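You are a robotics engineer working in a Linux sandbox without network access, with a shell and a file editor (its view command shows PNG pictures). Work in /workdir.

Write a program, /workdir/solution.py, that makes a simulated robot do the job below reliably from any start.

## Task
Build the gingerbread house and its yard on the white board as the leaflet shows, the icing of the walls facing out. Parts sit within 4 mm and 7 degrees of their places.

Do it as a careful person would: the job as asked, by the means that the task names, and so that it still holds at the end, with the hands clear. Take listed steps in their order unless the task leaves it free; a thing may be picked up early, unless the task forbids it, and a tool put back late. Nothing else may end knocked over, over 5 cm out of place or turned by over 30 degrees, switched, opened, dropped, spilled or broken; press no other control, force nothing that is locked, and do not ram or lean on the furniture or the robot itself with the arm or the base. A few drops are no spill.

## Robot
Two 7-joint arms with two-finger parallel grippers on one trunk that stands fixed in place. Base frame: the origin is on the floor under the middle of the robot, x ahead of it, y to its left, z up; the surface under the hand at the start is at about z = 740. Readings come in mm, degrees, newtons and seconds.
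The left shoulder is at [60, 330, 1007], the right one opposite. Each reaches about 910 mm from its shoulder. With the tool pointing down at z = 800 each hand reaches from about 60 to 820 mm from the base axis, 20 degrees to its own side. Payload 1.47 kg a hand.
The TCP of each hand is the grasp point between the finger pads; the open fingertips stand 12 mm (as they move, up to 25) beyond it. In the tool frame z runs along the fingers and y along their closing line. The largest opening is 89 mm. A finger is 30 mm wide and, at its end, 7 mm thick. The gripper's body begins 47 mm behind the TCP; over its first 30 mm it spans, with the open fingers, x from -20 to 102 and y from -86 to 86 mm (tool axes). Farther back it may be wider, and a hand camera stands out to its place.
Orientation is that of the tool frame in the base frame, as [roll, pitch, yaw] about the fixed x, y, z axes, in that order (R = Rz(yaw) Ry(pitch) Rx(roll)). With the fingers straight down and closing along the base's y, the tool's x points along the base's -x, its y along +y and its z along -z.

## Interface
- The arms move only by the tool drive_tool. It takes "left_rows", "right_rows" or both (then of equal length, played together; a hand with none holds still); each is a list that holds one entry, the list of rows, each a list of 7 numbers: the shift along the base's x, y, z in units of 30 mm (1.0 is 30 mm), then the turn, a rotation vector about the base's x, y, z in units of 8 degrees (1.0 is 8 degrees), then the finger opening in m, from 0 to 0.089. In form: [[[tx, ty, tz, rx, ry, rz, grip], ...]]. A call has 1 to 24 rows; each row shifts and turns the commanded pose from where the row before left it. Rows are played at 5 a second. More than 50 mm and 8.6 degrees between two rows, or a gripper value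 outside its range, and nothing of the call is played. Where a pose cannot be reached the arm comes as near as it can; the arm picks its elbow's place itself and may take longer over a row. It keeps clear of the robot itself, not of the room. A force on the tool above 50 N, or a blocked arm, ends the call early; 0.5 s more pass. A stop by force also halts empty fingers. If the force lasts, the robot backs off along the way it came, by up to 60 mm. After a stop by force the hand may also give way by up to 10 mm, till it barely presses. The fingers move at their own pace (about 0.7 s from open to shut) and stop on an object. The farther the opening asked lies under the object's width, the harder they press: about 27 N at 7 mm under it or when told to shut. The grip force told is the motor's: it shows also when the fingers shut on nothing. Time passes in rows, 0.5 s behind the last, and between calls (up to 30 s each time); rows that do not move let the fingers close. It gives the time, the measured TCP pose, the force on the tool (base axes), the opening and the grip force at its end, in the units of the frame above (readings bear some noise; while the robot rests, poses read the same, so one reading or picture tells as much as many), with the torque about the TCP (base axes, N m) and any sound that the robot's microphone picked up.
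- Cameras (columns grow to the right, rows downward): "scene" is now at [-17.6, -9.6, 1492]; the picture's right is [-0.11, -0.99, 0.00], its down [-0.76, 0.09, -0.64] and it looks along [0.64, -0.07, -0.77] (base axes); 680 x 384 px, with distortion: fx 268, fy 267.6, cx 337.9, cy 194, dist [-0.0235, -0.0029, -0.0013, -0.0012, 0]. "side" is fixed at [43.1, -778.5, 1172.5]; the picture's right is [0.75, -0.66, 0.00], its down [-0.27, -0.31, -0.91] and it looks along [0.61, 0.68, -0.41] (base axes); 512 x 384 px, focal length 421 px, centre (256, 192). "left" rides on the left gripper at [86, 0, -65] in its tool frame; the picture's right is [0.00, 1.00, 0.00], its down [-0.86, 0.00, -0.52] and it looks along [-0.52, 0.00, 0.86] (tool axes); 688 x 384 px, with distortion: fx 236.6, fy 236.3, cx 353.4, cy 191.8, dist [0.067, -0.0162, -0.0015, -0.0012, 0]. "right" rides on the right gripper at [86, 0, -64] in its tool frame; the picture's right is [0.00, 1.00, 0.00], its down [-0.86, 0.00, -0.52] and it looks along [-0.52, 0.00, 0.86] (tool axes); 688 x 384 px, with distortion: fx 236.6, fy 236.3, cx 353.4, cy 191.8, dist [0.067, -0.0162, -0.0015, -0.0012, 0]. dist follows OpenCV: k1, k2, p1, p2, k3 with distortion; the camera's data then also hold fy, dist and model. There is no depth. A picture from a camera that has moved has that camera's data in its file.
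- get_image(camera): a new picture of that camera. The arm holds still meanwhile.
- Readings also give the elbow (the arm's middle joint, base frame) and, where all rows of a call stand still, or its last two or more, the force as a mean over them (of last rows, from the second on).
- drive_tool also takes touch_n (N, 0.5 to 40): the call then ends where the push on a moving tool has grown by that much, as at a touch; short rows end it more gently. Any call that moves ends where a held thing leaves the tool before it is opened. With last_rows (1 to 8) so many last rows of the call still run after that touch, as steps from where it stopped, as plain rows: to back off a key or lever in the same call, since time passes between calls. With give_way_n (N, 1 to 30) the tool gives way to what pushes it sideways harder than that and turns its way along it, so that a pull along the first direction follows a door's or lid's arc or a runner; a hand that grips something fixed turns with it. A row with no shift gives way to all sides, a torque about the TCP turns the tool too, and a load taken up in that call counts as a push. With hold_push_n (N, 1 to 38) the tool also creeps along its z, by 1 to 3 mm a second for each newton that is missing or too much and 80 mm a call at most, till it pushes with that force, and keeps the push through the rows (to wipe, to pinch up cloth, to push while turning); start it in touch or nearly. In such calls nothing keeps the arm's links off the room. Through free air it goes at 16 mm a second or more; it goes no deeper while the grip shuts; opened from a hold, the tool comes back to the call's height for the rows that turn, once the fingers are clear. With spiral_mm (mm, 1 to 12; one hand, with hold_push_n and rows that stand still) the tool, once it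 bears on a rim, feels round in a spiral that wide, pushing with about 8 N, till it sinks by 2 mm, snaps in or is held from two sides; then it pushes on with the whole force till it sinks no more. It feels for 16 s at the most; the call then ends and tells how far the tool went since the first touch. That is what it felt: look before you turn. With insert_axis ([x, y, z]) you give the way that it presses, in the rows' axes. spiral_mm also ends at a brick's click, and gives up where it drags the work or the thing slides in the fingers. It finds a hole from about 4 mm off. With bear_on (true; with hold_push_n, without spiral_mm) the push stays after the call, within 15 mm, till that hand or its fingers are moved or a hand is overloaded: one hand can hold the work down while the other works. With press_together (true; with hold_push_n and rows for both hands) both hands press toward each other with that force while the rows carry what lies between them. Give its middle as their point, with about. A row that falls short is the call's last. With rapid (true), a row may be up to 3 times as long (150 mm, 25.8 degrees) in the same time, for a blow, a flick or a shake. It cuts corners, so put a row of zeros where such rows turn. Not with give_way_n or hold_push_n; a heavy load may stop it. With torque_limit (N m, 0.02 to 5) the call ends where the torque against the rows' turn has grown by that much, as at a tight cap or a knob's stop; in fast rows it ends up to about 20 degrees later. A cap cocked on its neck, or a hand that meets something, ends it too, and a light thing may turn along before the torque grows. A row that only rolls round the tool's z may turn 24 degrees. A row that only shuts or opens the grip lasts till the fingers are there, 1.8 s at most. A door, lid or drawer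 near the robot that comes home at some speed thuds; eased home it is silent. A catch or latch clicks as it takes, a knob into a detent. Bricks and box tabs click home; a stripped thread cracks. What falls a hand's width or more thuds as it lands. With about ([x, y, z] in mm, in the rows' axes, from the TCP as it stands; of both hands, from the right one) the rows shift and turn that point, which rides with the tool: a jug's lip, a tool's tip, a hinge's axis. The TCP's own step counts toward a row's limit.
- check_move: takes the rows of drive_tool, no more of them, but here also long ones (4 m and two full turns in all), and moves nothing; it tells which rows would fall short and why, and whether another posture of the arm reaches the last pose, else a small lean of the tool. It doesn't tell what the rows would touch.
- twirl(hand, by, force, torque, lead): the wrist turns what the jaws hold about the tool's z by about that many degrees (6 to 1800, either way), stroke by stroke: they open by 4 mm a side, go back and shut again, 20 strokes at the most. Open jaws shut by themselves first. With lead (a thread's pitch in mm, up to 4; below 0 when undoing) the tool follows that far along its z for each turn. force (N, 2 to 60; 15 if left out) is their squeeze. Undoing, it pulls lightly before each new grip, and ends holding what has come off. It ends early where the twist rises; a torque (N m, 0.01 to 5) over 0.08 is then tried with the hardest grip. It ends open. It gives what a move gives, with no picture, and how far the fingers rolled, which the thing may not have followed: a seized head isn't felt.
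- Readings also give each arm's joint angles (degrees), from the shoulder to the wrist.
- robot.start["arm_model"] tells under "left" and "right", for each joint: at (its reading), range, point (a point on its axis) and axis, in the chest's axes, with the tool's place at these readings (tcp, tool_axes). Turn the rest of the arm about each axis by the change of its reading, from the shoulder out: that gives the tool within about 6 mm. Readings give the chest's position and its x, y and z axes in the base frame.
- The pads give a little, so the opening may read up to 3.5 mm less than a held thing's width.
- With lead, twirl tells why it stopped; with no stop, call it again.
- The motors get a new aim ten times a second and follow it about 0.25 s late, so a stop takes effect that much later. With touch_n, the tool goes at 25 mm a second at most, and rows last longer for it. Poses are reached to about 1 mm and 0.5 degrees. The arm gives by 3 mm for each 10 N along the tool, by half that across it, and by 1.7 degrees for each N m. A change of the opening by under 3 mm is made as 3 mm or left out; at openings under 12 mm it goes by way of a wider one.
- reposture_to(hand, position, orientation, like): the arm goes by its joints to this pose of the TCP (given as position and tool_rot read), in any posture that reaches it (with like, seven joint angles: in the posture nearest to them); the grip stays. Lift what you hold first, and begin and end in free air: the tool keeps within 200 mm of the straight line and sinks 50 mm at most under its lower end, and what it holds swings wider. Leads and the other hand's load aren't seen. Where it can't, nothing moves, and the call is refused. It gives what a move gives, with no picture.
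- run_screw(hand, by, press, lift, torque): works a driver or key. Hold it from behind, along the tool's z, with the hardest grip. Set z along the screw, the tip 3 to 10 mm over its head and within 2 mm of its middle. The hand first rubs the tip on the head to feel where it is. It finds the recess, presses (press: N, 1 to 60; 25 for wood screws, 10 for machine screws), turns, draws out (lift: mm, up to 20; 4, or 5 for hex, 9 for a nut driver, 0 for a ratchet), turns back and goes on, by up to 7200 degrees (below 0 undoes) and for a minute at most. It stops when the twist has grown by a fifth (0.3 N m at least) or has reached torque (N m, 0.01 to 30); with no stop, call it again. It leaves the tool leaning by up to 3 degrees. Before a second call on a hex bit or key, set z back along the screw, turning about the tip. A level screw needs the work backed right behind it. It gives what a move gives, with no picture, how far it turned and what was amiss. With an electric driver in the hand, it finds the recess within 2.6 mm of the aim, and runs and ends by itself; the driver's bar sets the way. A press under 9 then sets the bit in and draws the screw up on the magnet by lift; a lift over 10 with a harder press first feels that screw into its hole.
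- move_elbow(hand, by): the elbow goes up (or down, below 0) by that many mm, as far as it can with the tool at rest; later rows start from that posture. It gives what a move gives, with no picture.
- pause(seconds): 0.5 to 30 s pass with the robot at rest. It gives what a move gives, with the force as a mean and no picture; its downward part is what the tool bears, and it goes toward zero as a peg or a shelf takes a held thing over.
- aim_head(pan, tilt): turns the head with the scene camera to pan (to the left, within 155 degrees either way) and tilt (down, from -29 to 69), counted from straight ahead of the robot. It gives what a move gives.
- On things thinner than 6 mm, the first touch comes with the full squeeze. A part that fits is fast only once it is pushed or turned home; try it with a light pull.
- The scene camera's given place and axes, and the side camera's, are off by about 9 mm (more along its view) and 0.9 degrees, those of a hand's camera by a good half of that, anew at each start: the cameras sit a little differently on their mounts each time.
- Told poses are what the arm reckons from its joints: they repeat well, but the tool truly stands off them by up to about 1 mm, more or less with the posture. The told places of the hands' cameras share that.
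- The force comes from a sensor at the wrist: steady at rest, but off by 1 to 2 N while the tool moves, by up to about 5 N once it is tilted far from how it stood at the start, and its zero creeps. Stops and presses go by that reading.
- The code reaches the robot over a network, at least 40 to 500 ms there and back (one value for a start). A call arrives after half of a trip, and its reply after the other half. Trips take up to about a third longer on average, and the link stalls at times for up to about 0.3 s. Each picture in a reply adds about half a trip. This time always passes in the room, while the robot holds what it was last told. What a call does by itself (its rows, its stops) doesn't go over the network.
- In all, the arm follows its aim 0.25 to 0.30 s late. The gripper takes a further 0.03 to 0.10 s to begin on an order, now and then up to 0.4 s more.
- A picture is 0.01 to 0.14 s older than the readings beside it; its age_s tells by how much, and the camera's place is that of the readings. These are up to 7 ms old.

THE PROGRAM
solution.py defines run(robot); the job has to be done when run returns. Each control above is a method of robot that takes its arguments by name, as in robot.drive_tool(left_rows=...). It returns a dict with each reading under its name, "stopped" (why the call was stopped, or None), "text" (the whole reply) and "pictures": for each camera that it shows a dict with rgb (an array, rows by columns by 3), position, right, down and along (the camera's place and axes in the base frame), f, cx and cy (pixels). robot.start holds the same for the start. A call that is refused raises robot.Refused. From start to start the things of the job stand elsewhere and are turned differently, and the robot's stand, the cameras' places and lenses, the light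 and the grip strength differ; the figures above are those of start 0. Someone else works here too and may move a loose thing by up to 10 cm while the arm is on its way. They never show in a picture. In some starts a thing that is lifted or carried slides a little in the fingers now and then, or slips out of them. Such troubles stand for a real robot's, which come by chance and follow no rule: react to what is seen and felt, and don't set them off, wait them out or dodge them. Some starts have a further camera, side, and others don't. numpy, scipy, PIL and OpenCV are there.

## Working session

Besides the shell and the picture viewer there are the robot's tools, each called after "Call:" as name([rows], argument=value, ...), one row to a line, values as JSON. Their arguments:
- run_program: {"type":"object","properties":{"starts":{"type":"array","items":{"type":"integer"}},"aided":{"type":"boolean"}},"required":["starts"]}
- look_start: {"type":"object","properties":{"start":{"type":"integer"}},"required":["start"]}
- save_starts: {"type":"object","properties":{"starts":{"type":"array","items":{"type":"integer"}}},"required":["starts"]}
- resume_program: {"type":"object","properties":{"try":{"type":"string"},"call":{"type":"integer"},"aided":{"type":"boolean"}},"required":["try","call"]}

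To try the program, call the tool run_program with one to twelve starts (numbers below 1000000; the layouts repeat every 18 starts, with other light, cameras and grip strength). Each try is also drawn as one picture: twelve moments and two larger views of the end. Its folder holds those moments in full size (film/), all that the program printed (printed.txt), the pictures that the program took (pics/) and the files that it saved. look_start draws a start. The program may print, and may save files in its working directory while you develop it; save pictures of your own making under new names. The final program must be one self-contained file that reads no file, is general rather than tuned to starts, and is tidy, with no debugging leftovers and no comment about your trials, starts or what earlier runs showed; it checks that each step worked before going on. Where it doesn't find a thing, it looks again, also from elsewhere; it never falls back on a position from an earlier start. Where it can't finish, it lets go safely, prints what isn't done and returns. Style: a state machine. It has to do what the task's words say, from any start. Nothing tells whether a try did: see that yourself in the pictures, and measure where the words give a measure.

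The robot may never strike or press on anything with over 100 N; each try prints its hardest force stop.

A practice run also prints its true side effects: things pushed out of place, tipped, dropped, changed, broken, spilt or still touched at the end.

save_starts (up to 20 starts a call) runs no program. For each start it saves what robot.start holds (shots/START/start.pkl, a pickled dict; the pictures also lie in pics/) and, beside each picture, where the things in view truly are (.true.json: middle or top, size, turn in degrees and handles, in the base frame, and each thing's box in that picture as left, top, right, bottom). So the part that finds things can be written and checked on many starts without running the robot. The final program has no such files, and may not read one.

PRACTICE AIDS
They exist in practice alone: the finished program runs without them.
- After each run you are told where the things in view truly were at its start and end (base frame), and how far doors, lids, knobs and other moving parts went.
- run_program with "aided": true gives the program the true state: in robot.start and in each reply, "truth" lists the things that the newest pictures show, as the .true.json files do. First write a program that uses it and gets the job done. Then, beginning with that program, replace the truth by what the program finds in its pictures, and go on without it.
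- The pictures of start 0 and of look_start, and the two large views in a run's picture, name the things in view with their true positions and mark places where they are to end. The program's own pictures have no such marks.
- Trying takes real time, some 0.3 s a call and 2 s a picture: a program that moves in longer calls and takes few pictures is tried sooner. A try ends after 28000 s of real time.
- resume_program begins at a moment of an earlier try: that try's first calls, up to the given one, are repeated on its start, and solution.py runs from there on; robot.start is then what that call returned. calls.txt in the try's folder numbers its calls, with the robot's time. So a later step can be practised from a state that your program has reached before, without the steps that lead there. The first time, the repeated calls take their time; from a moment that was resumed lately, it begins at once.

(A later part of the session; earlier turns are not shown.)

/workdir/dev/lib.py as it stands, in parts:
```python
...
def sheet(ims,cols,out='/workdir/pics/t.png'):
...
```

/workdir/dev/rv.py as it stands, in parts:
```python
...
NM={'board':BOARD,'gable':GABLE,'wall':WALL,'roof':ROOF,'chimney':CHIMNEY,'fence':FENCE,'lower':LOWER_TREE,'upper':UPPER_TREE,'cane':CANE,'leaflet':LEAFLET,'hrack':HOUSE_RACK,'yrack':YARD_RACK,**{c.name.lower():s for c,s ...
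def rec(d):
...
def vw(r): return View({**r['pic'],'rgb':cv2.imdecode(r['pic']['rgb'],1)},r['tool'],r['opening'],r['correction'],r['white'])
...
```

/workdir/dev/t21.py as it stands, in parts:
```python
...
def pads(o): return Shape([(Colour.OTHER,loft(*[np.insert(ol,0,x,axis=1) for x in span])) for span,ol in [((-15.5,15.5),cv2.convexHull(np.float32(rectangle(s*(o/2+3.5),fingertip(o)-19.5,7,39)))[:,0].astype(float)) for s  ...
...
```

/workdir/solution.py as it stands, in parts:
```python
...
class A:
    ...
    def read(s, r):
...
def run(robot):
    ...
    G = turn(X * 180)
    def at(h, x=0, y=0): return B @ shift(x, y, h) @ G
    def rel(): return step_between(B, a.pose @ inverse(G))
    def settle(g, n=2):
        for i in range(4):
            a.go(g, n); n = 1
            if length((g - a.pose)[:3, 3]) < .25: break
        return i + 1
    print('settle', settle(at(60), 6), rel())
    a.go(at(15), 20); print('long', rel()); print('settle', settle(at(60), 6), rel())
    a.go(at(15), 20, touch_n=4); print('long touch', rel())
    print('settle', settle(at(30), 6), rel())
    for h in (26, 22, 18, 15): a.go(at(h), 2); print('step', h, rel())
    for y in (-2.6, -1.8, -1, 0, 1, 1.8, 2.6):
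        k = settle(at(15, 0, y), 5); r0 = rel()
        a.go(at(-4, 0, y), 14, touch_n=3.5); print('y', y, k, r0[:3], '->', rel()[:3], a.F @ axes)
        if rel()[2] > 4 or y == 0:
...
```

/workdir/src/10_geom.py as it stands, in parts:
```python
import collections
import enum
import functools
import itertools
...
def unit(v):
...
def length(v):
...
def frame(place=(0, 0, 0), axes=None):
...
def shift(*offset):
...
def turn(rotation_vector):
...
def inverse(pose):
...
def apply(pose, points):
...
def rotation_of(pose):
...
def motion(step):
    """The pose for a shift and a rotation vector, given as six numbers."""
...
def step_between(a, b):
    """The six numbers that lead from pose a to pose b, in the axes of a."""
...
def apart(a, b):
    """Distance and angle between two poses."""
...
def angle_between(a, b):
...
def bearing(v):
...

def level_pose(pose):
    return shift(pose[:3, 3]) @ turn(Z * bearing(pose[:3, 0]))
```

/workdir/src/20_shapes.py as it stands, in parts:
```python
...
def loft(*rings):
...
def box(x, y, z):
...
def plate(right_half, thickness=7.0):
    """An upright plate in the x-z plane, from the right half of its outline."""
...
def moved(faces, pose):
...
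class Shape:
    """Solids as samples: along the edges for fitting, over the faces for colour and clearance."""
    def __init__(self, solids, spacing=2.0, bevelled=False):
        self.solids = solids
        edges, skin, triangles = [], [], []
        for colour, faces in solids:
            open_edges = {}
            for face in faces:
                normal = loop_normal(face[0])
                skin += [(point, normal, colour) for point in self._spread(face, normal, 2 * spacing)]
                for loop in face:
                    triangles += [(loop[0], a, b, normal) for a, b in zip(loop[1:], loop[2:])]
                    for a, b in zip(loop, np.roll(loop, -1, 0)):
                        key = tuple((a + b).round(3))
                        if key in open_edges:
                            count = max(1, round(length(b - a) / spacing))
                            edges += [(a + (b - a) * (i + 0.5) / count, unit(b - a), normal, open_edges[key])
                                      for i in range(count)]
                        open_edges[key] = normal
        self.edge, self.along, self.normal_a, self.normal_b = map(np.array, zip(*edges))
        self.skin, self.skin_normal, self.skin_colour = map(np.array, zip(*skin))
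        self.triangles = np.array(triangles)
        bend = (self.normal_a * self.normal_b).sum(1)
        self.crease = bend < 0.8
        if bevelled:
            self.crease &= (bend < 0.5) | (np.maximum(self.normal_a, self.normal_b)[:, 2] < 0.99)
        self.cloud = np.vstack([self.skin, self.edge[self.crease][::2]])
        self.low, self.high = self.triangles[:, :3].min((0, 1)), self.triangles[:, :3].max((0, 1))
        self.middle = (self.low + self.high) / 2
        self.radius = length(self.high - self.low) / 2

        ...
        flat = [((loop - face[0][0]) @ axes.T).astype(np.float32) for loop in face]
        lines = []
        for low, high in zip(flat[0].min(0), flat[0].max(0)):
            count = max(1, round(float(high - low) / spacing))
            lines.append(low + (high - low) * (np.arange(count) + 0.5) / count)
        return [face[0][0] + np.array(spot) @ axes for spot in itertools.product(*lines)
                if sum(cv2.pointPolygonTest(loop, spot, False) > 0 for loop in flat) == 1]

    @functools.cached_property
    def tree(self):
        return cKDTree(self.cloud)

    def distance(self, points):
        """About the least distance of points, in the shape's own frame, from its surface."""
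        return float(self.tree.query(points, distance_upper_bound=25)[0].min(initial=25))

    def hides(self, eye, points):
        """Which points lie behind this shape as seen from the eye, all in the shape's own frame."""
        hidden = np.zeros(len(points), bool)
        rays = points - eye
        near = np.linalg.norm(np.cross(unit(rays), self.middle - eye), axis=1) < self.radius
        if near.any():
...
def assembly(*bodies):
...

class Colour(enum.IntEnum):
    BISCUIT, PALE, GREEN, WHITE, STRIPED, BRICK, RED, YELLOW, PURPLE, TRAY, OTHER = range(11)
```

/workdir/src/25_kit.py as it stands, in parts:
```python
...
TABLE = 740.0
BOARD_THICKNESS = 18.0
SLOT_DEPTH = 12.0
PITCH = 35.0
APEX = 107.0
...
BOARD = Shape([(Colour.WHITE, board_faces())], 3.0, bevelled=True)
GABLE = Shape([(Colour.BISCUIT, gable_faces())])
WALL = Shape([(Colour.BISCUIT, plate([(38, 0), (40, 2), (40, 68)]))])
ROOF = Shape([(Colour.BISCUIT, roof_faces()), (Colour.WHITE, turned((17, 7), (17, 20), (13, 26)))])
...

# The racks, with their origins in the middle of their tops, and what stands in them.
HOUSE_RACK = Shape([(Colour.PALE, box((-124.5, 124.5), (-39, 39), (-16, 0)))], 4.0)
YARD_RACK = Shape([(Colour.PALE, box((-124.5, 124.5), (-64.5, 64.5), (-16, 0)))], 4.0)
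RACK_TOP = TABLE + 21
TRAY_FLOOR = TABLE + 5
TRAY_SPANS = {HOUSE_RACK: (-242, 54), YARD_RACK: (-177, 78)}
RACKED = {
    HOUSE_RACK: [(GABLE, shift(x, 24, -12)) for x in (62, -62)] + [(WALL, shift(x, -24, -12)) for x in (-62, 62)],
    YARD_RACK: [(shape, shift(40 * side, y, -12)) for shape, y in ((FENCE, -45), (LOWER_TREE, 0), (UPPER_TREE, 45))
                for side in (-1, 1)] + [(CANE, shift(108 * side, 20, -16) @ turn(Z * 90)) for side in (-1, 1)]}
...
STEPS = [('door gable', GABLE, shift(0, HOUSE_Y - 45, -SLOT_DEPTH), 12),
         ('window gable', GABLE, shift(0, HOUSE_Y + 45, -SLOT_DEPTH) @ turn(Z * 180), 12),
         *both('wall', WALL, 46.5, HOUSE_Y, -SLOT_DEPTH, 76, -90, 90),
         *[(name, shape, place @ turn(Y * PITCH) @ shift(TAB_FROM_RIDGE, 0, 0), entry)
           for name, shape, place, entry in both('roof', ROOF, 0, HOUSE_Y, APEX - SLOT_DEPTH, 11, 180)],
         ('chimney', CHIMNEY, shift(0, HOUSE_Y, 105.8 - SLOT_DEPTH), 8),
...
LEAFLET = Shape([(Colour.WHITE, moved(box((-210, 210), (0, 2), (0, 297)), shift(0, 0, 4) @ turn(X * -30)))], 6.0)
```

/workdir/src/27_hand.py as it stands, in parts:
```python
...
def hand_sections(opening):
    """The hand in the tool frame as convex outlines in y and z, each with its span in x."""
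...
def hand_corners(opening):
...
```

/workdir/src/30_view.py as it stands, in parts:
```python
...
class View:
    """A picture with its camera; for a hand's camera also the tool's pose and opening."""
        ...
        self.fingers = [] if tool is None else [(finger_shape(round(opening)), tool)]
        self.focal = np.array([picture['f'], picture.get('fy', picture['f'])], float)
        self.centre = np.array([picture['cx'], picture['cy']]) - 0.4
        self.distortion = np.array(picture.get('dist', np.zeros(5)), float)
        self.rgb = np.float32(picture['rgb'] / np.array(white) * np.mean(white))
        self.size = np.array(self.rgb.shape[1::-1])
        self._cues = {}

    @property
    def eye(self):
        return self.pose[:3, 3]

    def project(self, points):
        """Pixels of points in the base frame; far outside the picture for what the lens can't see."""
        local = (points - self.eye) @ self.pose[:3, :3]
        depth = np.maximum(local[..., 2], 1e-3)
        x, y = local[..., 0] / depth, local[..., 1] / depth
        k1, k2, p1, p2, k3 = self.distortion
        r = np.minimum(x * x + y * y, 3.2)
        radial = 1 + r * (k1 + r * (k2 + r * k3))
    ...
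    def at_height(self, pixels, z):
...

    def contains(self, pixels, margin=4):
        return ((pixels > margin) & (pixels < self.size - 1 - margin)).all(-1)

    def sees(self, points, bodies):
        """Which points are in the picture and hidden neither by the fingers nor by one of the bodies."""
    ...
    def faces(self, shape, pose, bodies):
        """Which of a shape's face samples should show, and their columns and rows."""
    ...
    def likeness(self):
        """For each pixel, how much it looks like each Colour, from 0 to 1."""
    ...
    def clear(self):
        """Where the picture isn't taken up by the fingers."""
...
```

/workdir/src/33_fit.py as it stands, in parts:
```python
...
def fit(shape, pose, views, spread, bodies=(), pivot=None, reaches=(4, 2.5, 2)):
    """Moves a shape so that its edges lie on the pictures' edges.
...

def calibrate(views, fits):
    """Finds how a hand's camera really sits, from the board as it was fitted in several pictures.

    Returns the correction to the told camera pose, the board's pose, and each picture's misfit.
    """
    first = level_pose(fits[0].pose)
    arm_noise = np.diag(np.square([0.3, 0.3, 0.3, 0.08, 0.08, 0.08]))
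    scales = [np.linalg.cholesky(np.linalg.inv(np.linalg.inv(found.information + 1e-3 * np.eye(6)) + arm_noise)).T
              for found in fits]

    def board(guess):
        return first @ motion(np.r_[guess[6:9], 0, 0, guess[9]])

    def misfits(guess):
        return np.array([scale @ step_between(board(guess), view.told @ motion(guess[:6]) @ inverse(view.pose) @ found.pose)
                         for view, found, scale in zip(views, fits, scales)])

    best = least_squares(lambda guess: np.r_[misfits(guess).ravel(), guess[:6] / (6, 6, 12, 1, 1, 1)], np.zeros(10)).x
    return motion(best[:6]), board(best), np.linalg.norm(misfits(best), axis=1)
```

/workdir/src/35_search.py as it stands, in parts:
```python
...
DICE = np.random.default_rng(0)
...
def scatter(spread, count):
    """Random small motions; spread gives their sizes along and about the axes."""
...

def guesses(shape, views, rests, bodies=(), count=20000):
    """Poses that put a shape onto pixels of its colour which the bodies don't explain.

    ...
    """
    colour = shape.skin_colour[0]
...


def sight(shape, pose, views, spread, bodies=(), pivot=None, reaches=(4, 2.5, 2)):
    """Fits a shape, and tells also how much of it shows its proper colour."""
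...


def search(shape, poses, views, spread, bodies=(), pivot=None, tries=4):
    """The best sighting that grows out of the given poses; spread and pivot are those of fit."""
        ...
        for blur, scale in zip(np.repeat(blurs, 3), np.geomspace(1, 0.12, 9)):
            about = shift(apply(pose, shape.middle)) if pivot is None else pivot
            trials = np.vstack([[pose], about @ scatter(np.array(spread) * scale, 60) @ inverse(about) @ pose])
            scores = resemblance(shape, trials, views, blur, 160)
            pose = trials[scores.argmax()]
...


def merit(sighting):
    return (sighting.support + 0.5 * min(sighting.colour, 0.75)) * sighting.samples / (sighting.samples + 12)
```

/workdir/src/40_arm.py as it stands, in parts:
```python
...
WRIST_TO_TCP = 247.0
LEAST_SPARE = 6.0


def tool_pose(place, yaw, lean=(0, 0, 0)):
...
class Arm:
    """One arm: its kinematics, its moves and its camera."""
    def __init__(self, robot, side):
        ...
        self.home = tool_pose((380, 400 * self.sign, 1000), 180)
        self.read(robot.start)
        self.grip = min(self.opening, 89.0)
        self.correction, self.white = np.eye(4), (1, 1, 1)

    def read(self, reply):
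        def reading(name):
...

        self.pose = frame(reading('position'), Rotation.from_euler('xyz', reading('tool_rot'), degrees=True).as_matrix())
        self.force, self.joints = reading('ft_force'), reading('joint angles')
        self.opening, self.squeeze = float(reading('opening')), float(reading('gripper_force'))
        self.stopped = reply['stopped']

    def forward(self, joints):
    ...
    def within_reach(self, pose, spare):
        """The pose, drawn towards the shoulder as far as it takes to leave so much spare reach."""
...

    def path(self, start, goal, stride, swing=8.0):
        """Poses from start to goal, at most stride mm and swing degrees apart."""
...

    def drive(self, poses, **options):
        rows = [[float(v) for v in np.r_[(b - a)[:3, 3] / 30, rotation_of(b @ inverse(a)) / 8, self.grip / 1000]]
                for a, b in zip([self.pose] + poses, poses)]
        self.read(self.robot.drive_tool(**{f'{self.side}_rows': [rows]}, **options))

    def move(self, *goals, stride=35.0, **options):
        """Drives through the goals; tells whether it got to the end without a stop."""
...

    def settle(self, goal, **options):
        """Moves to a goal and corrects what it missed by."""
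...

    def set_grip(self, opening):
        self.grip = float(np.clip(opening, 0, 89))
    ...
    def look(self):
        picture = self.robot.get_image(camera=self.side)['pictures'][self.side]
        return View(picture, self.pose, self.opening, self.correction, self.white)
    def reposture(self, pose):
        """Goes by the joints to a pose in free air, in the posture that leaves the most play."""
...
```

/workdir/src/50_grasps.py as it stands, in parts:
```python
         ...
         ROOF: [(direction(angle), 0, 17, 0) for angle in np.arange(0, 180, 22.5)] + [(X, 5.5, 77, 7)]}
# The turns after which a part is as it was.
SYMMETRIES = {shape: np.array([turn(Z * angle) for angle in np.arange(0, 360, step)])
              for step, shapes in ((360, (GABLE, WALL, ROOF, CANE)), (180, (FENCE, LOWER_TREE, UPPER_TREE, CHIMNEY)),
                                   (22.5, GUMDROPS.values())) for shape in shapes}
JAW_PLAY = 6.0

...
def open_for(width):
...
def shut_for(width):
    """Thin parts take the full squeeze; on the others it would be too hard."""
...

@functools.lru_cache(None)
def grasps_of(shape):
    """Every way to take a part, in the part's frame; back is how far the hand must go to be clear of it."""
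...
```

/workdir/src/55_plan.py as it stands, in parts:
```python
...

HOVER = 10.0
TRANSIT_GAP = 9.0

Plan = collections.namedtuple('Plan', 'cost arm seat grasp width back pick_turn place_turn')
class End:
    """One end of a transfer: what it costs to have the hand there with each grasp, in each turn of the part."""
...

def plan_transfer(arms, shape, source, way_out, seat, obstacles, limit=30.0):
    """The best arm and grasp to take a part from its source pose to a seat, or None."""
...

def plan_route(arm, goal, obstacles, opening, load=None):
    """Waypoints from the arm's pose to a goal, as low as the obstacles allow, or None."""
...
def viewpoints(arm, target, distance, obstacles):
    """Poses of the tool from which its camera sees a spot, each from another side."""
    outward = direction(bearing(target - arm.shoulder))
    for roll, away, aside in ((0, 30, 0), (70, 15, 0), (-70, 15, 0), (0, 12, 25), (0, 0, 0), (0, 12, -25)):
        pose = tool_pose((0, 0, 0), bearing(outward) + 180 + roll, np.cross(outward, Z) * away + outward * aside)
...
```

Call:
resume_program(try="011_start2", call=63, aided=true)

```text
start 2: the program ran to its end; ended at 268 s after 90 calls; force stops 0; side effects: house gable door is still touched; picture: runs/012_start2/film.png
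truly, at the start (base frame, mm): snow board middle [590.0, 12.0, 749.0], turned -86.0 degrees; window gable middle [706.0, 417.0, 802.0], turned -105.0 degrees; door gable middle [673.0, 297.0, 802.0], turned -105.0 degrees; gingerbread wall middle [659.0, 430.0, 783.0], turned -105.0 degrees; gingerbread roof middle [552.0, 452.0, 758.0], turned -103.0 degrees; tree lower half middle [615.0, -245.0, 781.0], turned -90.0 degrees; tree upper half middle [660.0, -245.0, 783.0], turned -90.0 degrees; biscuit fence middle [570.0, -245.0, 769.0], turned -90.0 degrees; candy cane middle [646.0, -177.0, 782.0], turned 0.0 degrees; gingerbread wall middle [627.0, 310.0, 783.0], turned -105.0 degrees; gingerbread roof middle [505.0, 344.0, 758.0], turned -105.0 degrees; tree lower half middle [615.0, -325.0, 781.0], turned -90.0 degrees; tree upper half middle [660.0, -325.0, 783.0], turned -90.0 degrees; biscuit fence middle [570.0, -325.0, 769.0], turned -90.0 degrees; candy cane middle [646.0, -393.0, 782.0], turned 0.0 degrees; biscuit chimney middle [740.0, -340.0, 762.0], turned 153.0 degrees
truly, at the end (base frame, mm): snow board middle [590.0, 15.0, 749.0], turned -85.0 degrees; window gable middle [706.0, 417.0, 802.0], turned -105.0 degrees; door gable middle [591.0, 17.0, 815.0], turned -85.0 degrees; gingerbread wall middle [659.0, 430.0, 783.0], turned -105.0 degrees; gingerbread roof middle [552.0, 452.0, 758.0], turned -103.0 degrees; tree lower half middle [615.0, -245.0, 781.0], turned -90.0 degrees; tree upper half middle [660.0, -245.0, 783.0], turned -90.0 degrees; biscuit fence middle [570.0, -245.0, 769.0], turned -90.0 degrees; candy cane middle [646.0, -177.0, 782.0], turned 0.0 degrees; gingerbread wall middle [627.0, 310.0, 783.0], turned -105.0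 degrees; gingerbread roof middle [505.0, 344.0, 758.0], turned -105.0 degrees; tree lower half middle [615.0, -325.0, 781.0], turned -90.0 degrees; tree upper half middle [660.0, -325.0, 783.0], turned -90.0 degrees; biscuit fence middle [570.0, -325.0, 769.0], turned -90.0 degrees; candy cane middle [646.0, -393.0, 782.0], turned 0.0 degrees; biscuit chimney middle [740.0, -340.0, 762.0], turned 153.0 degrees
0.01  0.1 ]
y -1.8 4 [-0.05 -0.95 14.6 ] -> [ 0.28 -2.08  0.7 ] [-0.11 -0.09  0.9 ]
y -1 4 [-0.19 -0.14 14.4 ] -> [ 0.52 -1.49  0.7 ] [-0.21 -0.19  0.5 ]
y 0 4 [-0.78  0.   14.1 ] -> [ 0.52 -0.09  0.8 ] [-0.01 -0.2   0.5 ]
    press [ 0.82 -0.01  0.6   0.2   0.2  -0.  ] [-0.38 -1.08  3.1 ] [-0.06  0.17  0.04]
    press [1.04 0.18 0.5  0.1  0.1  0.1 ] [-1.61 -2.99  7.4 ] [-0.19  0.49  0.12]
    press [ 1.25  0.36  0.4   0.1  -0.1   0.1 ] [-2.81 -4.31 10.3 ] [-0.25 -0.32  0.  ]
    press [ 1.16  0.57  0.3  -0.   -0.2   0.  ] [-3.22 -5.89 14.4 ] [-0.37  0.42  0.1 ]
    side [ 1.39  0.95  0.2  -0.4  -0.2  -0.  ] [-4.06 -7.94 14.  ]
    side [ 1.34  0.25  0.2   0.3  -0.3   0.1 ] [-1.47 -3.81 10.9 ]
y 1 4 [ 0.27  0.63 15.3 ] -> [0.54 0.21 1.1 ] [ 0.26 -0.52 -0.8 ]
y 1.8 4 [-0.55  1.89 15.3 ] -> [-0.21  1.06  9.7 ] [-0.25 -2.09 -0.4 ]
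    press [-0.02  0.85  7.9  -0.3   0.2   0.  ] [ 0.3  -2.93  0.  ] [-0.15  0.01  0.11]
    press [ 0.49  1.02  6.1  -0.3   0.2   0.  ] [ 0.49 -3.04  0.2 ] [-0.16  0.06  0.12]
    press [ 0.39  1.02  3.9  -0.3   0.1   0.  ] [ 0.8  -2.96  0.4 ] [-0.17  0.01  0.12]
    press [ 0.29  1.03  1.7  -0.3   0.1   0.  ] [ 0.89 -3.07  0.6 ] [-0.17  0.03  0.12]
y 2.6 4 [ 0.7   2.51 15.2 ] -> [ 0.24  3.14 11.3 ] [0.01 0.1  0.2 ]
    press [ 0.45  3.22 11.2  -0.2  -0.3   0.1 ] [-0.73 -0.45  3.  ] [ 0.02 -0.11 -0.01]
    press [ 0.85  3.3  11.4   0.   -0.3   0.1 ] [ 0.68 -0.25  6.7 ] [0.03 0.24 0.  ]
    press [ 1.29  3.77 11.1   0.   -0.4   0.1 ] [-2.03 -1.76  9.8 ] [-0.09 -0.2  -0.06]
    press [ 1.64  4.44 11.    0.2  -0.6   0.1 ] [-2.82 -1.61 12.5 ] [-0.11 -0.26 -0.07]
y 2.8 [ 0.57  3.52 11.3 ]
   spiral [ 0.5   1.12  0.   -0.2  -0.5   0.1 ] [ 0.29 -0.12  0.3 ] 4.699999999999989 time: 239.2
left_position: [587.8, 11.3, 821.9]
left_tool_rot: [179.8, -0.5, -85.9]
left_ft_force: [-0.1, -0.3, 0.3]
left_mean force: [-0.4, 0.16, 3.63]
left_wrist_torque: [0.02, 0.04, -0.01]
left_opening: 5.3
left_gripper_force: 26.5
left_joint angles: [23.8, 37.4, 9.1, 89.3, -6.1, 53.7, -51.3]
left_elbow: [257.0, 234.1, 1208.1
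y -2.8 [ 0.15 -2.47  3.7 ]
   spiral [-1.17 -1.27 -0.3  -1.1  -0.21  0.7 ] [  0.7  -10.07   8.1 ] 17.299999999999983 time: 264.9
left_position: [585.3, 12.8, 821.6]
left_tool_rot: [178.9, -0.2, -85.3]
left_ft_force: [-10.0, -1.4, 8.1]
left_mean force: [0.39, 0.11, 5.35]
left_wrist_torque: [-0.11, 0.57, 0.03]
left_opening: 5.3
left_gripper_force: 26.6
left_joint angles: [23.1, 37.6, 9.8, 88.9, -6.3, 54.8, -50.6]
left_elbow: [259.0, 235.1, 1207.
```

```bash
cd /workdir && head -16 runs/012_start2/printed.txt | cut -c1-150; ls runs/012_start2
```

```text
settle 4 [ 0.1  -0.36 60.1   0.4  -0.   -0.2 ]
long [-0.08  0.05 13.6  -0.1  -0.    0.3 ]
settle 4 [-0.5  -0.32 59.8   0.4  -0.   -0.2 ]
long touch [-0.42 -0.52 15.5  -0.1  -0.    0.3 ]
settle 2 [ 0.01 -0.15 30.   -0.1  -0.    0.3 ]
step 26 [ 0.13  0.14 25.9  -0.1   0.   -0.2 ]
step 22 [-0.   -0.35 21.8   0.4  -0.   -0.2 ]
step 18 [-0.33  0.67 19.   -0.1  -0.    0.3 ]
step 15 [-0.56  0.29 14.5  -0.1   0.   -0.2 ]
y -2.6 4 [-0.03 -2.16 14.9 ] -> [ 0.75 -2.41  0.6 ] [-0.2   0.01  0.1 ]
y -1.8 4 [-0.05 -0.95 14.6 ] -> [ 0.28 -2.08  0.7 ] [-0.11 -0.09  0.9 ]
y -1 4 [-0.19 -0.14 14.4 ] -> [ 0.52 -1.49  0.7 ] [-0.21 -0.19  0.5 ]
y 0 4 [-0.78  0.   14.1 ] -> [ 0.52 -0.09  0.8 ] [-0.01 -0.2   0.5 ]
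    press [ 0.82 -0.01  0.6   0.2   0.2  -0.  ] [-0.38 -1.08  3.1 ] [-0.06  0.17  0.04]
    press [1.04 0.18 0.5  0.1  0.1  0.1 ] [-1.61 -2.99  7.4 ] [-0.19  0.49  0.12]
    press [ 1.25  0.36  0.4   0.1  -0.1   0.1 ] [-2.81 -4.31 10.3 ] [-0.25 -0.32  0.  ]
calls.txt
film
film.png
pics
printed.txt
solution.py
```

```bash
cd /workdir && python - <<'E'
s=open('solution.py').read()
s=s[:s.index("    print('settle', settle(at(60), 6), rel())")]
s+='''    settle(at(70), 8); c = np.zeros(6); p0 = rel()
    def dr(d, n):
        nonlocal c
        d = np.r_[d, np.zeros(6 - len(d))]; c = c + d
        a.read(robot.drive_tool(left_rows=[[[float(v) for v in np.r_[axes @ d[:3] / 30, axes @ d[3:] / 8] / n] + [0.0]] * n]))
        print(d[:3], d[3:] if d[3:].any() else '', 'err', (rel() - p0 - c).round(1), a.rep['left_joint angles'])
    for d, n in [((0,0,-10),3)]*3 + [((0,0,0),2)] + [((0,0,10),3)]*2 + [((0,0,-3),2)]*2 + [((0,.5,0),1)]*4 + [((0,-.5,0),1)]*4 + [((.5,0,0),1)]*3+ [((-.5,0,0),1)]*3 + [((0,0,0,.2,0,0),1)]*2+ [((0,0,0,-.2,0,0),1)]*2: dr(np.array(d, float), n)
'''
open('solution.py','w').write(s)
E
```

```text
(no output)
```

Call:
resume_program(try="011_start2", call=63)

```text
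start 2: the program ran to its end; ended at 154 s after 31 calls; force stops 0; side effects: house gable door is still touched; picture: runs/013_start2/film.png
truly, at the start (base frame, mm): snow board middle [590.0, 12.0, 749.0], turned -86.0 degrees; window gable middle [706.0, 417.0, 802.0], turned -105.0 degrees; door gable middle [673.0, 297.0, 802.0], turned -105.0 degrees; gingerbread wall middle [659.0, 430.0, 783.0], turned -105.0 degrees; gingerbread roof middle [552.0, 452.0, 758.0], turned -103.0 degrees; tree lower half middle [615.0, -245.0, 781.0], turned -90.0 degrees; tree upper half middle [660.0, -245.0, 783.0], turned -90.0 degrees; biscuit fence middle [570.0, -245.0, 769.0], turned -90.0 degrees; candy cane middle [646.0, -177.0, 782.0], turned 0.0 degrees; gingerbread wall middle [627.0, 310.0, 783.0], turned -105.0 degrees; gingerbread roof middle [505.0, 344.0, 758.0], turned -105.0 degrees; tree lower half middle [615.0, -325.0, 781.0], turned -90.0 degrees; tree upper half middle [660.0, -325.0, 783.0], turned -90.0 degrees; biscuit fence middle [570.0, -325.0, 769.0], turned -90.0 degrees; candy cane middle [646.0, -393.0, 782.0], turned 0.0 degrees; biscuit chimney middle [740.0, -340.0, 762.0], turned 153.0 degrees
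truly, at the end (base frame, mm): snow board middle [590.0, 12.0, 749.0], turned -86.0 degrees; window gable middle [706.0, 417.0, 802.0], turned -105.0 degrees; door gable middle [587.0, 12.0, 855.0], turned -86.0 degrees; gingerbread wall middle [659.0, 430.0, 783.0], turned -105.0 degrees; gingerbread roof middle [552.0, 452.0, 758.0], turned -103.0 degrees; tree lower half middle [615.0, -245.0, 781.0], turned -90.0 degrees; tree upper half middle [660.0, -245.0, 783.0], turned -90.0 degrees; biscuit fence middle [570.0, -245.0, 769.0], turned -90.0 degrees; candy cane middle [646.0, -177.0, 782.0], turned 0.0 degrees; gingerbread wall middle [627.0, 310.0, 783.0], turned -105.0 degrees; gingerbread roof middle [505.0, 344.0, 758.0], turned -105.0 degrees; tree lower half middle [615.0, -325.0, 781.0], turned -90.0 degrees; tree upper half middle [660.0, -325.0, 783.0], turned -90.0 degrees; biscuit fence middle [570.0, -325.0, 769.0], turned -90.0 degrees; candy cane middle [646.0, -393.0, 782.0], turned 0.0 degrees; biscuit chimney middle [740.0, -340.0, 762.0], turned 153.0 degrees
[  0.   0. -10.]  err [-0.4  0.8  0.4  0.   0.   0. ] [23.6, 32.7, 9.8, 86.6, -6.2, 61.0, -51.3]
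[  0.   0. -10.]  err [-0.6  0.2  0.7  0.   0.   0. ] [23.6, 33.2, 9.8, 87.4, -6.4, 59.6, -51.2]
[  0.   0. -10.]  err [-0.4  0.   0.3  0.   0.   0. ] [23.6, 33.9, 9.7, 88.1, -6.6, 58.4, -51.1]
[0. 0. 0.]  err [-0.2  0.2  0.8  0.   0.   0. ] [23.6, 33.9, 9.7, 88.1, -6.5, 58.4, -51.1]
[ 0.  0. 10.]  err [-0.4  0.2  1.   0.   0.   0. ] [23.5, 33.1, 9.8, 87.4, -6.4, 59.7, -51.2]
[ 0.  0. 10.]  err [-0.4  0.4  1.1  0.   0.   0. ] [23.5, 32.6, 9.9, 86.7, -6.3, 61.0, -51.2]
[ 0.  0. -3.]  err [-0.4  0.5  0.4  0.   0.   0. ] [23.5, 32.8, 9.9, 86.9, -6.4, 60.6, -51.2]
[ 0.  0. -3.]  err [-0.5  0.6  0.9  0.   0.   0. ] [23.5, 33.0, 9.9, 87.0, -6.4, 60.3, -51.2]
[0.  0.5 0. ]  err [-0.4  0.   1.   0.   0.   0. ] [23.5, 33.0, 9.9, 87.0, -6.4, 60.3, -51.2]
[0.  0.5 0. ]  err [-0.2  0.7  1.   0.   0.   0. ] [23.5, 33.2, 9.9, 86.7, -6.4, 60.4, -51.2]
[0.  0.5 0. ]  err [-0.2  0.   0.9  0.   0.   0. ] [23.5, 33.2, 9.9, 86.8, -6.4, 60.3, -51.2]
[0.  0.5 0. ]  err [-0.1  0.7  0.4  0.   0.   0. ] [23.5, 33.4, 9.9, 86.5, -6.4, 60.4, -51.3]
[ 0.  -0.5  0. ]  err [-0.1  1.1  0.5  0.   0.   0. ] [23.5, 33.3, 9.9, 86.5, -6.4, 60.4, -51.3]
[ 0.  -0.5  0. ]  err [-0.3  0.6  0.6  0.   0.   0. ] [23.5, 33.2, 9.9, 86.8, -6.4, 60.3, -51.2]
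[ 0.  -0.5  0. ]  err [-0.4  1.2  0.6  0.   0.   0. ] [23.5, 33.2, 9.9, 86.8, -6.4, 60.3, -51.2]
[ 0.  -0.5  0. ]  err [-0.2  0.5  0.5  0.   0.   0. ] [23.5, 33.0, 9.9, 87.1, -6.4, 60.2, -51.2]
[0.5 0.  0. ]  err [0.3 0.6 0.4 0.  0.  0. ] [23.6, 33.1, 9.9, 86.9, -6.4, 60.3, -51.1]
[0.5 0.  0. ]  err [-0.4  0.7  0.3  0.   0.   0. ] [23.6, 33.1, 9.9, 86.9, -6.4, 60.2, -51.1]
[0.5 0.  0. ]  err [0.3 0.4 0.1 0.  0.  0. ] [23.7, 33.3, 9.9, 86.7, -6.5, 60.3, -51.0]
[-0.5  0.   0. ]  err [-0.3  0.8  1.1  0.   0.   0. ] [23.6, 33.1, 9.9, 86.9, -6.4, 60.3, -51.1]
[-0.5  0.   0. ]  err [0.3 0.7 1.  0.  0.  0. ] [23.6, 33.1, 9.9, 86.8, -6.4, 60.3, -51.1]
[-0.5  0.   0. ]  err [-0.4  0.5  0.8  0.   0.   0. ] [23.5, 33.0, 9.9, 87.1, -6.4, 60.2, -51.2]
[0. 0. 0.] [0.2 0.  0. ] err [-0.3  0.5  0.9 -0.2  0.   0. ] [23.5, 33.0, 9.9, 87.0, -6.4, 60.2, -51.2]
[0. 0. 0.] [0.2 0.  0. ] err [-0.3  0.4  0.9 -0.4  0.   0. ] [23.5, 33.0, 9.9, 87.0, -6.4, 60.2, -51.2]
[0. 0. 0.] [-0.2  0.   0. ] err [-0.3  0.4  0.9 -0.2  0.   0. ] [23.5, 33.0, 9.9, 87.0, -6.4, 60.2, -51.2]
[0. 0. 0.] [-0.2  0.   0. ] err [-0.3  0.4  0.9  0.   0.   0. ] [23.5, 33.0, 9.9, 87.0, -6.4, 60.2, -51.2]
```

```bash
cd /workdir && head -8 runs/013_start2/printed.txt | cut -c1-150
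```

```text
[  0.   0. -10.]  err [-0.4  0.8  0.4  0.   0.   0. ] [23.6, 32.7, 9.8, 86.6, -6.2, 61.0, -51.3]
[  0.   0. -10.]  err [-0.6  0.2  0.7  0.   0.   0. ] [23.6, 33.2, 9.8, 87.4, -6.4, 59.6, -51.2]
[  0.   0. -10.]  err [-0.4  0.   0.3  0.   0.   0. ] [23.6, 33.9, 9.7, 88.1, -6.6, 58.4, -51.1]
[0. 0. 0.]  err [-0.2  0.2  0.8  0.   0.   0. ] [23.6, 33.9, 9.7, 88.1, -6.5, 58.4, -51.1]
[ 0.  0. 10.]  err [-0.4  0.2  1.   0.   0.   0. ] [23.5, 33.1, 9.8, 87.4, -6.4, 59.7, -51.2]
[ 0.  0. 10.]  err [-0.4  0.4  1.1  0.   0.   0. ] [23.5, 32.6, 9.9, 86.7, -6.3, 61.0, -51.2]
[ 0.  0. -3.]  err [-0.4  0.5  0.4  0.   0.   0. ] [23.5, 32.8, 9.9, 86.9, -6.4, 60.6, -51.2]
[ 0.  0. -3.]  err [-0.5  0.6  0.9  0.   0.   0. ] [23.5, 33.0, 9.9, 87.0, -6.4, 60.3, -51.2]
```

```bash
cd /workdir/dev && cat > t22.py <<'E'
from rv import *
R=rec('011')
def face(v,shape,pose,side,k=3):
    xs,zs=np.meshgrid(np.arange(-52,52,1/k),np.arange(110,0,-1/k))
    p=apply(pose,np.stack([xs*-side,np.full_like(xs,3.5*side),zs],-1))
    uv=v.project(p).astype(np.float32)
    return np.clip(cv2.remap(v.rgb,uv,None,cv2.INTER_CUBIC)[:,:,::-1]*1.15,0,255).astype(np.uint8)
ims=[]
B=[b for b in R[21]['bodies'] if b[0] in('gable','wall')]
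for i in (14,15,16):
    v=vw(R[i])
    for n,p in B: ims.append(face(v,NM[n],p,-1,2))
sheet(ims,6)
E
python t22.py
```

```text
(no output)
```

View /workdir/pics/t.png

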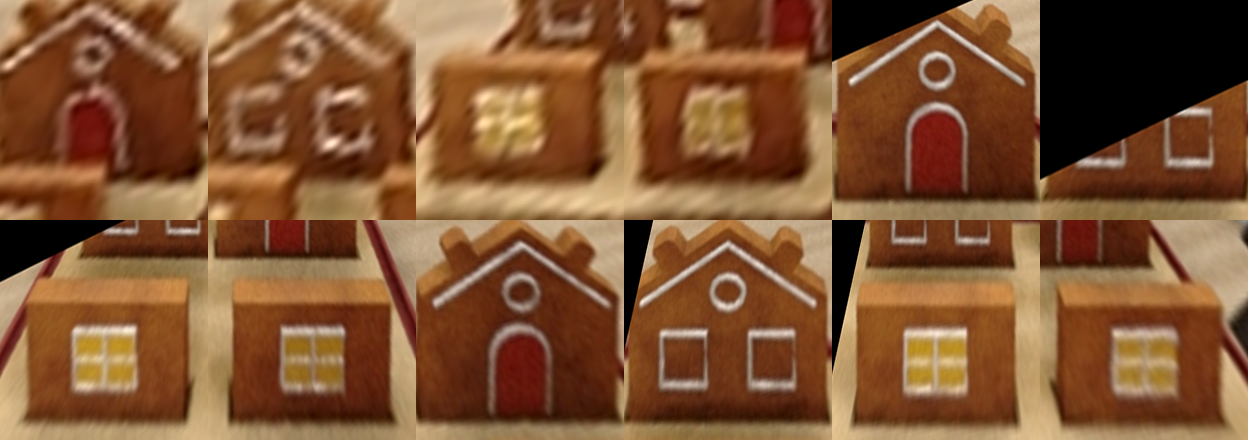

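```bash
cd /workdir && cp -r src src_v1 && python - <<'E'
import re
def sub(f,a,b,n=1):
    s=open(f).read(); assert a in s,(f,a); open(f,'w').write(s.replace(a,b,n))
# ---- arm
f='src/40_arm.py'
sub(f,"LEAST_SPARE = 6.0\n","LEAST_SPARE = 6.0\nLEAST_SHIFT, LEAST_TURN = 1.15, 0.55\n")
sub(f,"        self.read(robot.start)\n        self.grip = min(self.opening, 89.0)\n        self.correction, self.white = np.eye(4), (1, 1, 1)\n",
"        self.forget_calibration()\n        self.read(robot.start)\n        self.grip = min(self.opening, 89.0)\n\n"
"    def forget_calibration(self):\n        \"\"\"The camera's correction, its white, and the step from the told TCP to the middle of the pads.\"\"\"\n"
"        self.correction, self.white, self.offset = np.eye(4), (1, 1, 1), np.eye(4)\n\n"
"    @property\n    def pose(self):\n        return self.told @ self.offset\n")
sub(f,"        self.pose = frame(reading('position')","        self.told = frame(reading('position')")
sub(f,"        self.force, self.joints = reading('ft_force'), reading('joint angles')\n        self.opening, self.squeeze = float(reading('opening')), float(reading('gripper_force'))\n        self.stopped = reply['stopped']\n",
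"        self.opening, self.stopped = float(reading('opening')), reply['stopped']\n")
sub(f,"swing=8.0","swing=7.0")
sub(f,"""        rows = [[float(v) for v in np.r_[(b - a)[:3, 3] / 30, rotation_of(b @ inverse(a)) / 8, self.grip / 1000]]
                for a, b in zip([self.pose] + poses, poses)]
""","""        told = [self.told] + [pose @ inverse(self.offset) for pose in poses]
        rows = [np.r_[(b - a)[:3, 3] / 30, rotation_of(b @ inverse(a)) / 8, self.grip / 1000].tolist()
                for a, b in zip(told, told[1:])]
""")
s=open(f).read(); a=s.index("    def settle("); b=s.index("    def set_grip")
s=s[:a]+'''    def settle(self, goal, point=(0, 0, 0), **options):
        """Brings a point of the tool to where a goal has it, as nearly as the arm's least steps allow."""
        for _ in range(4):
            twist = rotation_of(goal @ inverse(self.pose))
            twist *= np.abs(twist) > LEAST_TURN / 2
            turned = shift(self.pose[:3, 3]) @ turn(twist) @ frame(axes=self.pose[:3, :3])
            miss = apply(goal, point) - apply(turned, point)
            miss *= np.abs(miss) > LEAST_SHIFT / 2
            if not miss.any() and not twist.any():
                break
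            if not self.move(shift(miss) @ turned, **options):
                return False
        return True

'''+s[b:]
open(f,'w').write(s)
# ---- calibration
f='src/33_fit.py'
sub(f,'''    Returns the correction to the told camera pose, the board's pose, and each picture's misfit.
    """
    first = level_pose(fits[0].pose)''','''    Returns the correction to the told camera pose, the board's pose, and each picture's misfit.
    """
    first = rested(fits[0].pose, BOARD_TOP)''')
sub(f,"    best = least_squares(lambda guess: np.r_[misfits(guess).ravel(), guess[:6] / (6, 6, 12, 1, 1, 1)], np.zeros(10)).x\n",
"    spread = (6, 6, 12, 1, 1, 1, 50, 50, 0.2, 10)\n    best = least_squares(lambda guess: np.r_[misfits(guess).ravel(), guess / spread], np.zeros(10)).x\n")
open(f,'a').write('''def pads_offset(views, correction, opening):
    """The step from the told TCP to the middle between the pads, from pictures with the same opening."""
    views = [copy.copy(view) for view in views]
    for view in views:
        view.pose, view.fingers = inverse(view.fingers[0][1]) @ view.told @ correction, []
    found = fit(pads_shape(opening), np.eye(4), views, (1, 2, 1, 0, 0, 0), pivot=np.eye(4), reaches=(6, 4, 2.5, 2))
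    return shift(0, np.clip(found.pose[1, 3], -2, 2), 0)


''')
f='src/10_geom.py'
sub(f,"import collections\n","import collections\nimport copy\n")
sub(f,'''def level_pose(pose):
    return shift(pose[:3, 3]) @ turn(Z * bearing(pose[:3, 0]))
''','''def rested(pose, height):
    """The pose set level at a height."""
    return shift(pose[0, 3], pose[1, 3], height) @ turn(Z * bearing(pose[:3, 0]))


def about(pivot, change):
    """A change, given in the frame of a pivot, in the base frame."""
    return pivot @ change @ inverse(pivot)
''')
f='src/25_kit.py'
sub(f,"BOARD_THICKNESS = 18.0\n","BOARD_THICKNESS = 18.0\nBOARD_TOP = TABLE + BOARD_THICKNESS\n")
f='src/27_hand.py'
s=open(f).read(); a=s.index("@functools.lru_cache(None)\ndef finger_shape"); b=s.index("@functools.lru_cache(None)\ndef hand_corners")
s=s[:a]+'''def extruded(sections, spacing):
    return Shape([(Colour.OTHER, loft(*[np.insert(outline, 0, x, axis=1) for x in span]))
                  for span, outline in sections], spacing)


def pads_shape(opening):
    return extruded(hand_sections(opening)[:2], 1.0)


@functools.lru_cache(None)
def finger_shape(opening):
    return extruded(hand_sections(opening)[:10], 8.0)


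'''+s[b:]
open(f,'w').write(s)
f='src/35_search.py'
sub(f,'''            about = shift(apply(pose, shape.middle)) if pivot is None else pivot
            trials = np.vstack([[pose], about @ scatter(np.array(spread) * scale, 60) @ inverse(about) @ pose])
''','''            centre = shift(apply(pose, shape.middle)) if pivot is None else pivot
            trials = np.vstack([[pose], about(centre, scatter(np.array(spread) * scale, 60)) @ pose])
''')
sub(f,'''def merit(sighting):
    return (sighting.support + 0.5 * min(sighting.colour, 0.75)) * sighting.samples / (sighting.samples + 12)
''','''def merit(sighting):
    return (sighting.support + 0.5 * min(sighting.colour, 0.75)) * sighting.samples / (sighting.samples + 12)


def likeliest(*sightings):
    """The first sighting, unless a later one is clearly better."""
    return functools.reduce(lambda a, b: b if merit(b) > merit(a) + 0.07 else a, sightings)


def convincing(sighting):
    return sighting.support > 0.5 and sighting.colour > 0.2 and sighting.samples > 25
''')
f='src/20_shapes.py'
sub(f,"        self.solids = solids\n","        self.solids, self.spacing = solids, spacing\n")
sub(f,"class Colour(",'''def pinched(shape, local, ratio):
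    """A shape as it looks between the jaws, which press it thinner; local is its pose in the tool frame."""
    squeeze = inverse(local) @ np.diag([1, ratio, 1, 1]) @ local
    return Shape([(colour, moved(faces, squeeze)) for colour, faces in shape.solids], shape.spacing)


def grounded(shape, pose, height=0.0):
    """The pose, lifted or lowered till the shape's lowest point is at a height."""
    return shift(0, 0, height - apply(pose, shape.edge)[:, 2].min()) @ pose


class Colour(''')
f='src/50_grasps.py'
s=open(f).read(); a=s.index("# The turns after which"); b=s.index("JAW_PLAY")
sym=s[a:b]; open(f,'w').write(s[:a]+s[b:])
f='src/25_kit.py'
sub(f,"\n# The racks, with their origins",sym+'''# The turns that lay a part onto each side that it can rest on, the upright one first.
SIDES = [turn(tip) for tip in (0 * X, 90 * X, -90 * X, 180 * X, 90 * Y, -90 * Y)]
RESTS = {shape: SIDES[:1 if shape is ROOF else 3 if shape.high[1] < 5 else 6] for shape in SYMMETRIES}

# The racks, with their origins''')
E
cat > src/45_table.py <<'E'
# ------------------------------------------------------------------ what is on the table

HOVER = 10.0
SEATED_WITHIN = (3.5, 6.0)


def tray(front, back):
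    """The tray under a rack, in the rack's frame: its floor and its rims."""
    floor, rim = TRAY_FLOOR - RACK_TOP, TRAY_FLOOR - RACK_TOP + 9
    spans = [((-138, 138), (front, back), (floor - 5, floor))]
    spans += [(x, (front, back), (floor, rim)) for x in ((-138, -132), (132, 138))]
    spans += [((-132, 132), y, (floor, rim)) for y in ((front, front + 6), (back - 6, back))]
    return Shape([(Colour.TRAY, box(*span)) for span in spans], 4.0)


def box_gap(points, low, high):
    beyond = np.maximum(low - points, points - high)
    return np.linalg.norm(np.maximum(beyond, 0), axis=-1) + np.minimum(beyond.max(-1), 0)


def within(shape, a, b, distance, angle):
    """Whether two poses of a shape put its middle and its axes so near to each other."""
    return all(np.less(apart(a @ shift(shape.middle), b @ shift(shape.middle)), (distance, angle)))


class Thing:
    """Something and where it is believed to be; it rides along with its carrier, if it has one."""

    def __init__(self, name, shape, carrier=None, local=None):
        self.name, self.shape, self.carrier, self.local = name, shape, carrier, local

    @property
    def pose(self):
        under = np.eye(4) if self.carrier is None else self.carrier.pose
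        return None if self.local is None or under is None else under @ self.local

    @property
    def middle(self):
        return apply(self.pose, self.shape.middle)

    def put(self, pose, carrier=None):
        self.carrier, self.local = carrier, pose if carrier is None else inverse(carrier.pose) @ pose


class Seat(Thing):
    """A place for a part of some shape. The part goes in along the seat's z and is guided for the last entry mm."""

    def __init__(self, name, shape, carrier, local, entry=0.0):
        super().__init__(name, shape, carrier, local)
        self.entry = entry

    @property
    def axis(self):
        return self.pose[:3, 2]

    def way_out(self):
        """The shift that frees a part from it."""
        return self.axis * (self.entry + HOVER)


class Part(Thing):
    def __init__(self, goal, slot=None):
        super().__init__(goal.name, goal.shape, *((slot.carrier, slot.local) if slot else ()))
        self.goal, self.seat = goal, slot

    @property
    def done(self):
        return self.seat is self.goal

    def source(self):
        """Its seat, or one made for where it lies."""
        return self.seat or Seat('its former place', self.shape, None, shift(self.pose[:3, 3]), 8.0)

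    def lose(self):
        self.carrier = self.local = self.seat = None


class Table:
    """Everything that the robot knows of; the parts are listed in the leaflet's order."""

    def __init__(self):
        self.board, self.leaflet = Thing('board', BOARD), Thing('leaflet', LEAFLET)
        self.racks = [Thing('house rack', HOUSE_RACK), Thing('yard rack', YARD_RACK)]
        self.trays = [Thing('tray', tray(*TRAY_SPANS[rack.shape]), rack, np.eye(4)) for rack in self.racks]
        self.slots = [Seat('a rack', shape, rack, local @ turn(Z * yaw), -local[2, 3])
                      for yaw in (0, 180) for rack in self.racks for shape, local in RACKED[rack.shape]]
        self.parts = []
        for name, shape, place, entry in STEPS:
            taken = [part.seat for part in self.parts]
            slot = next((slot for slot in self.slots if slot.shape is shape and slot not in taken), None)
            self.parts.append(Part(Seat(name, shape, self.board, place, entry), slot))

    def bodies(self, *without):
        things = [self.board, self.leaflet, *self.racks, *self.trays, *self.parts]
        return [(thing.shape, thing.pose) for thing in things if thing.pose is not None and thing not in without]

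    def bodies_at_turn(self, part):
        """The other bodies as they will stand when it is a part's turn."""
        earlier = self.parts[:self.parts.index(part)]
        return self.bodies(part, *earlier) + [(other.shape, other.goal.pose) for other in earlier]

    def load(self, carrier):
        """A carrier with the parts on it as one shape, and the things that make it up."""
        parts = [part for part in self.parts if part.carrier is carrier]
        return assembly((carrier.shape, np.eye(4)), *[(part.shape, part.local) for part in parts]), [carrier, *parts]

    def floor(self, point):
        """The height of the flat top that lies under a point."""
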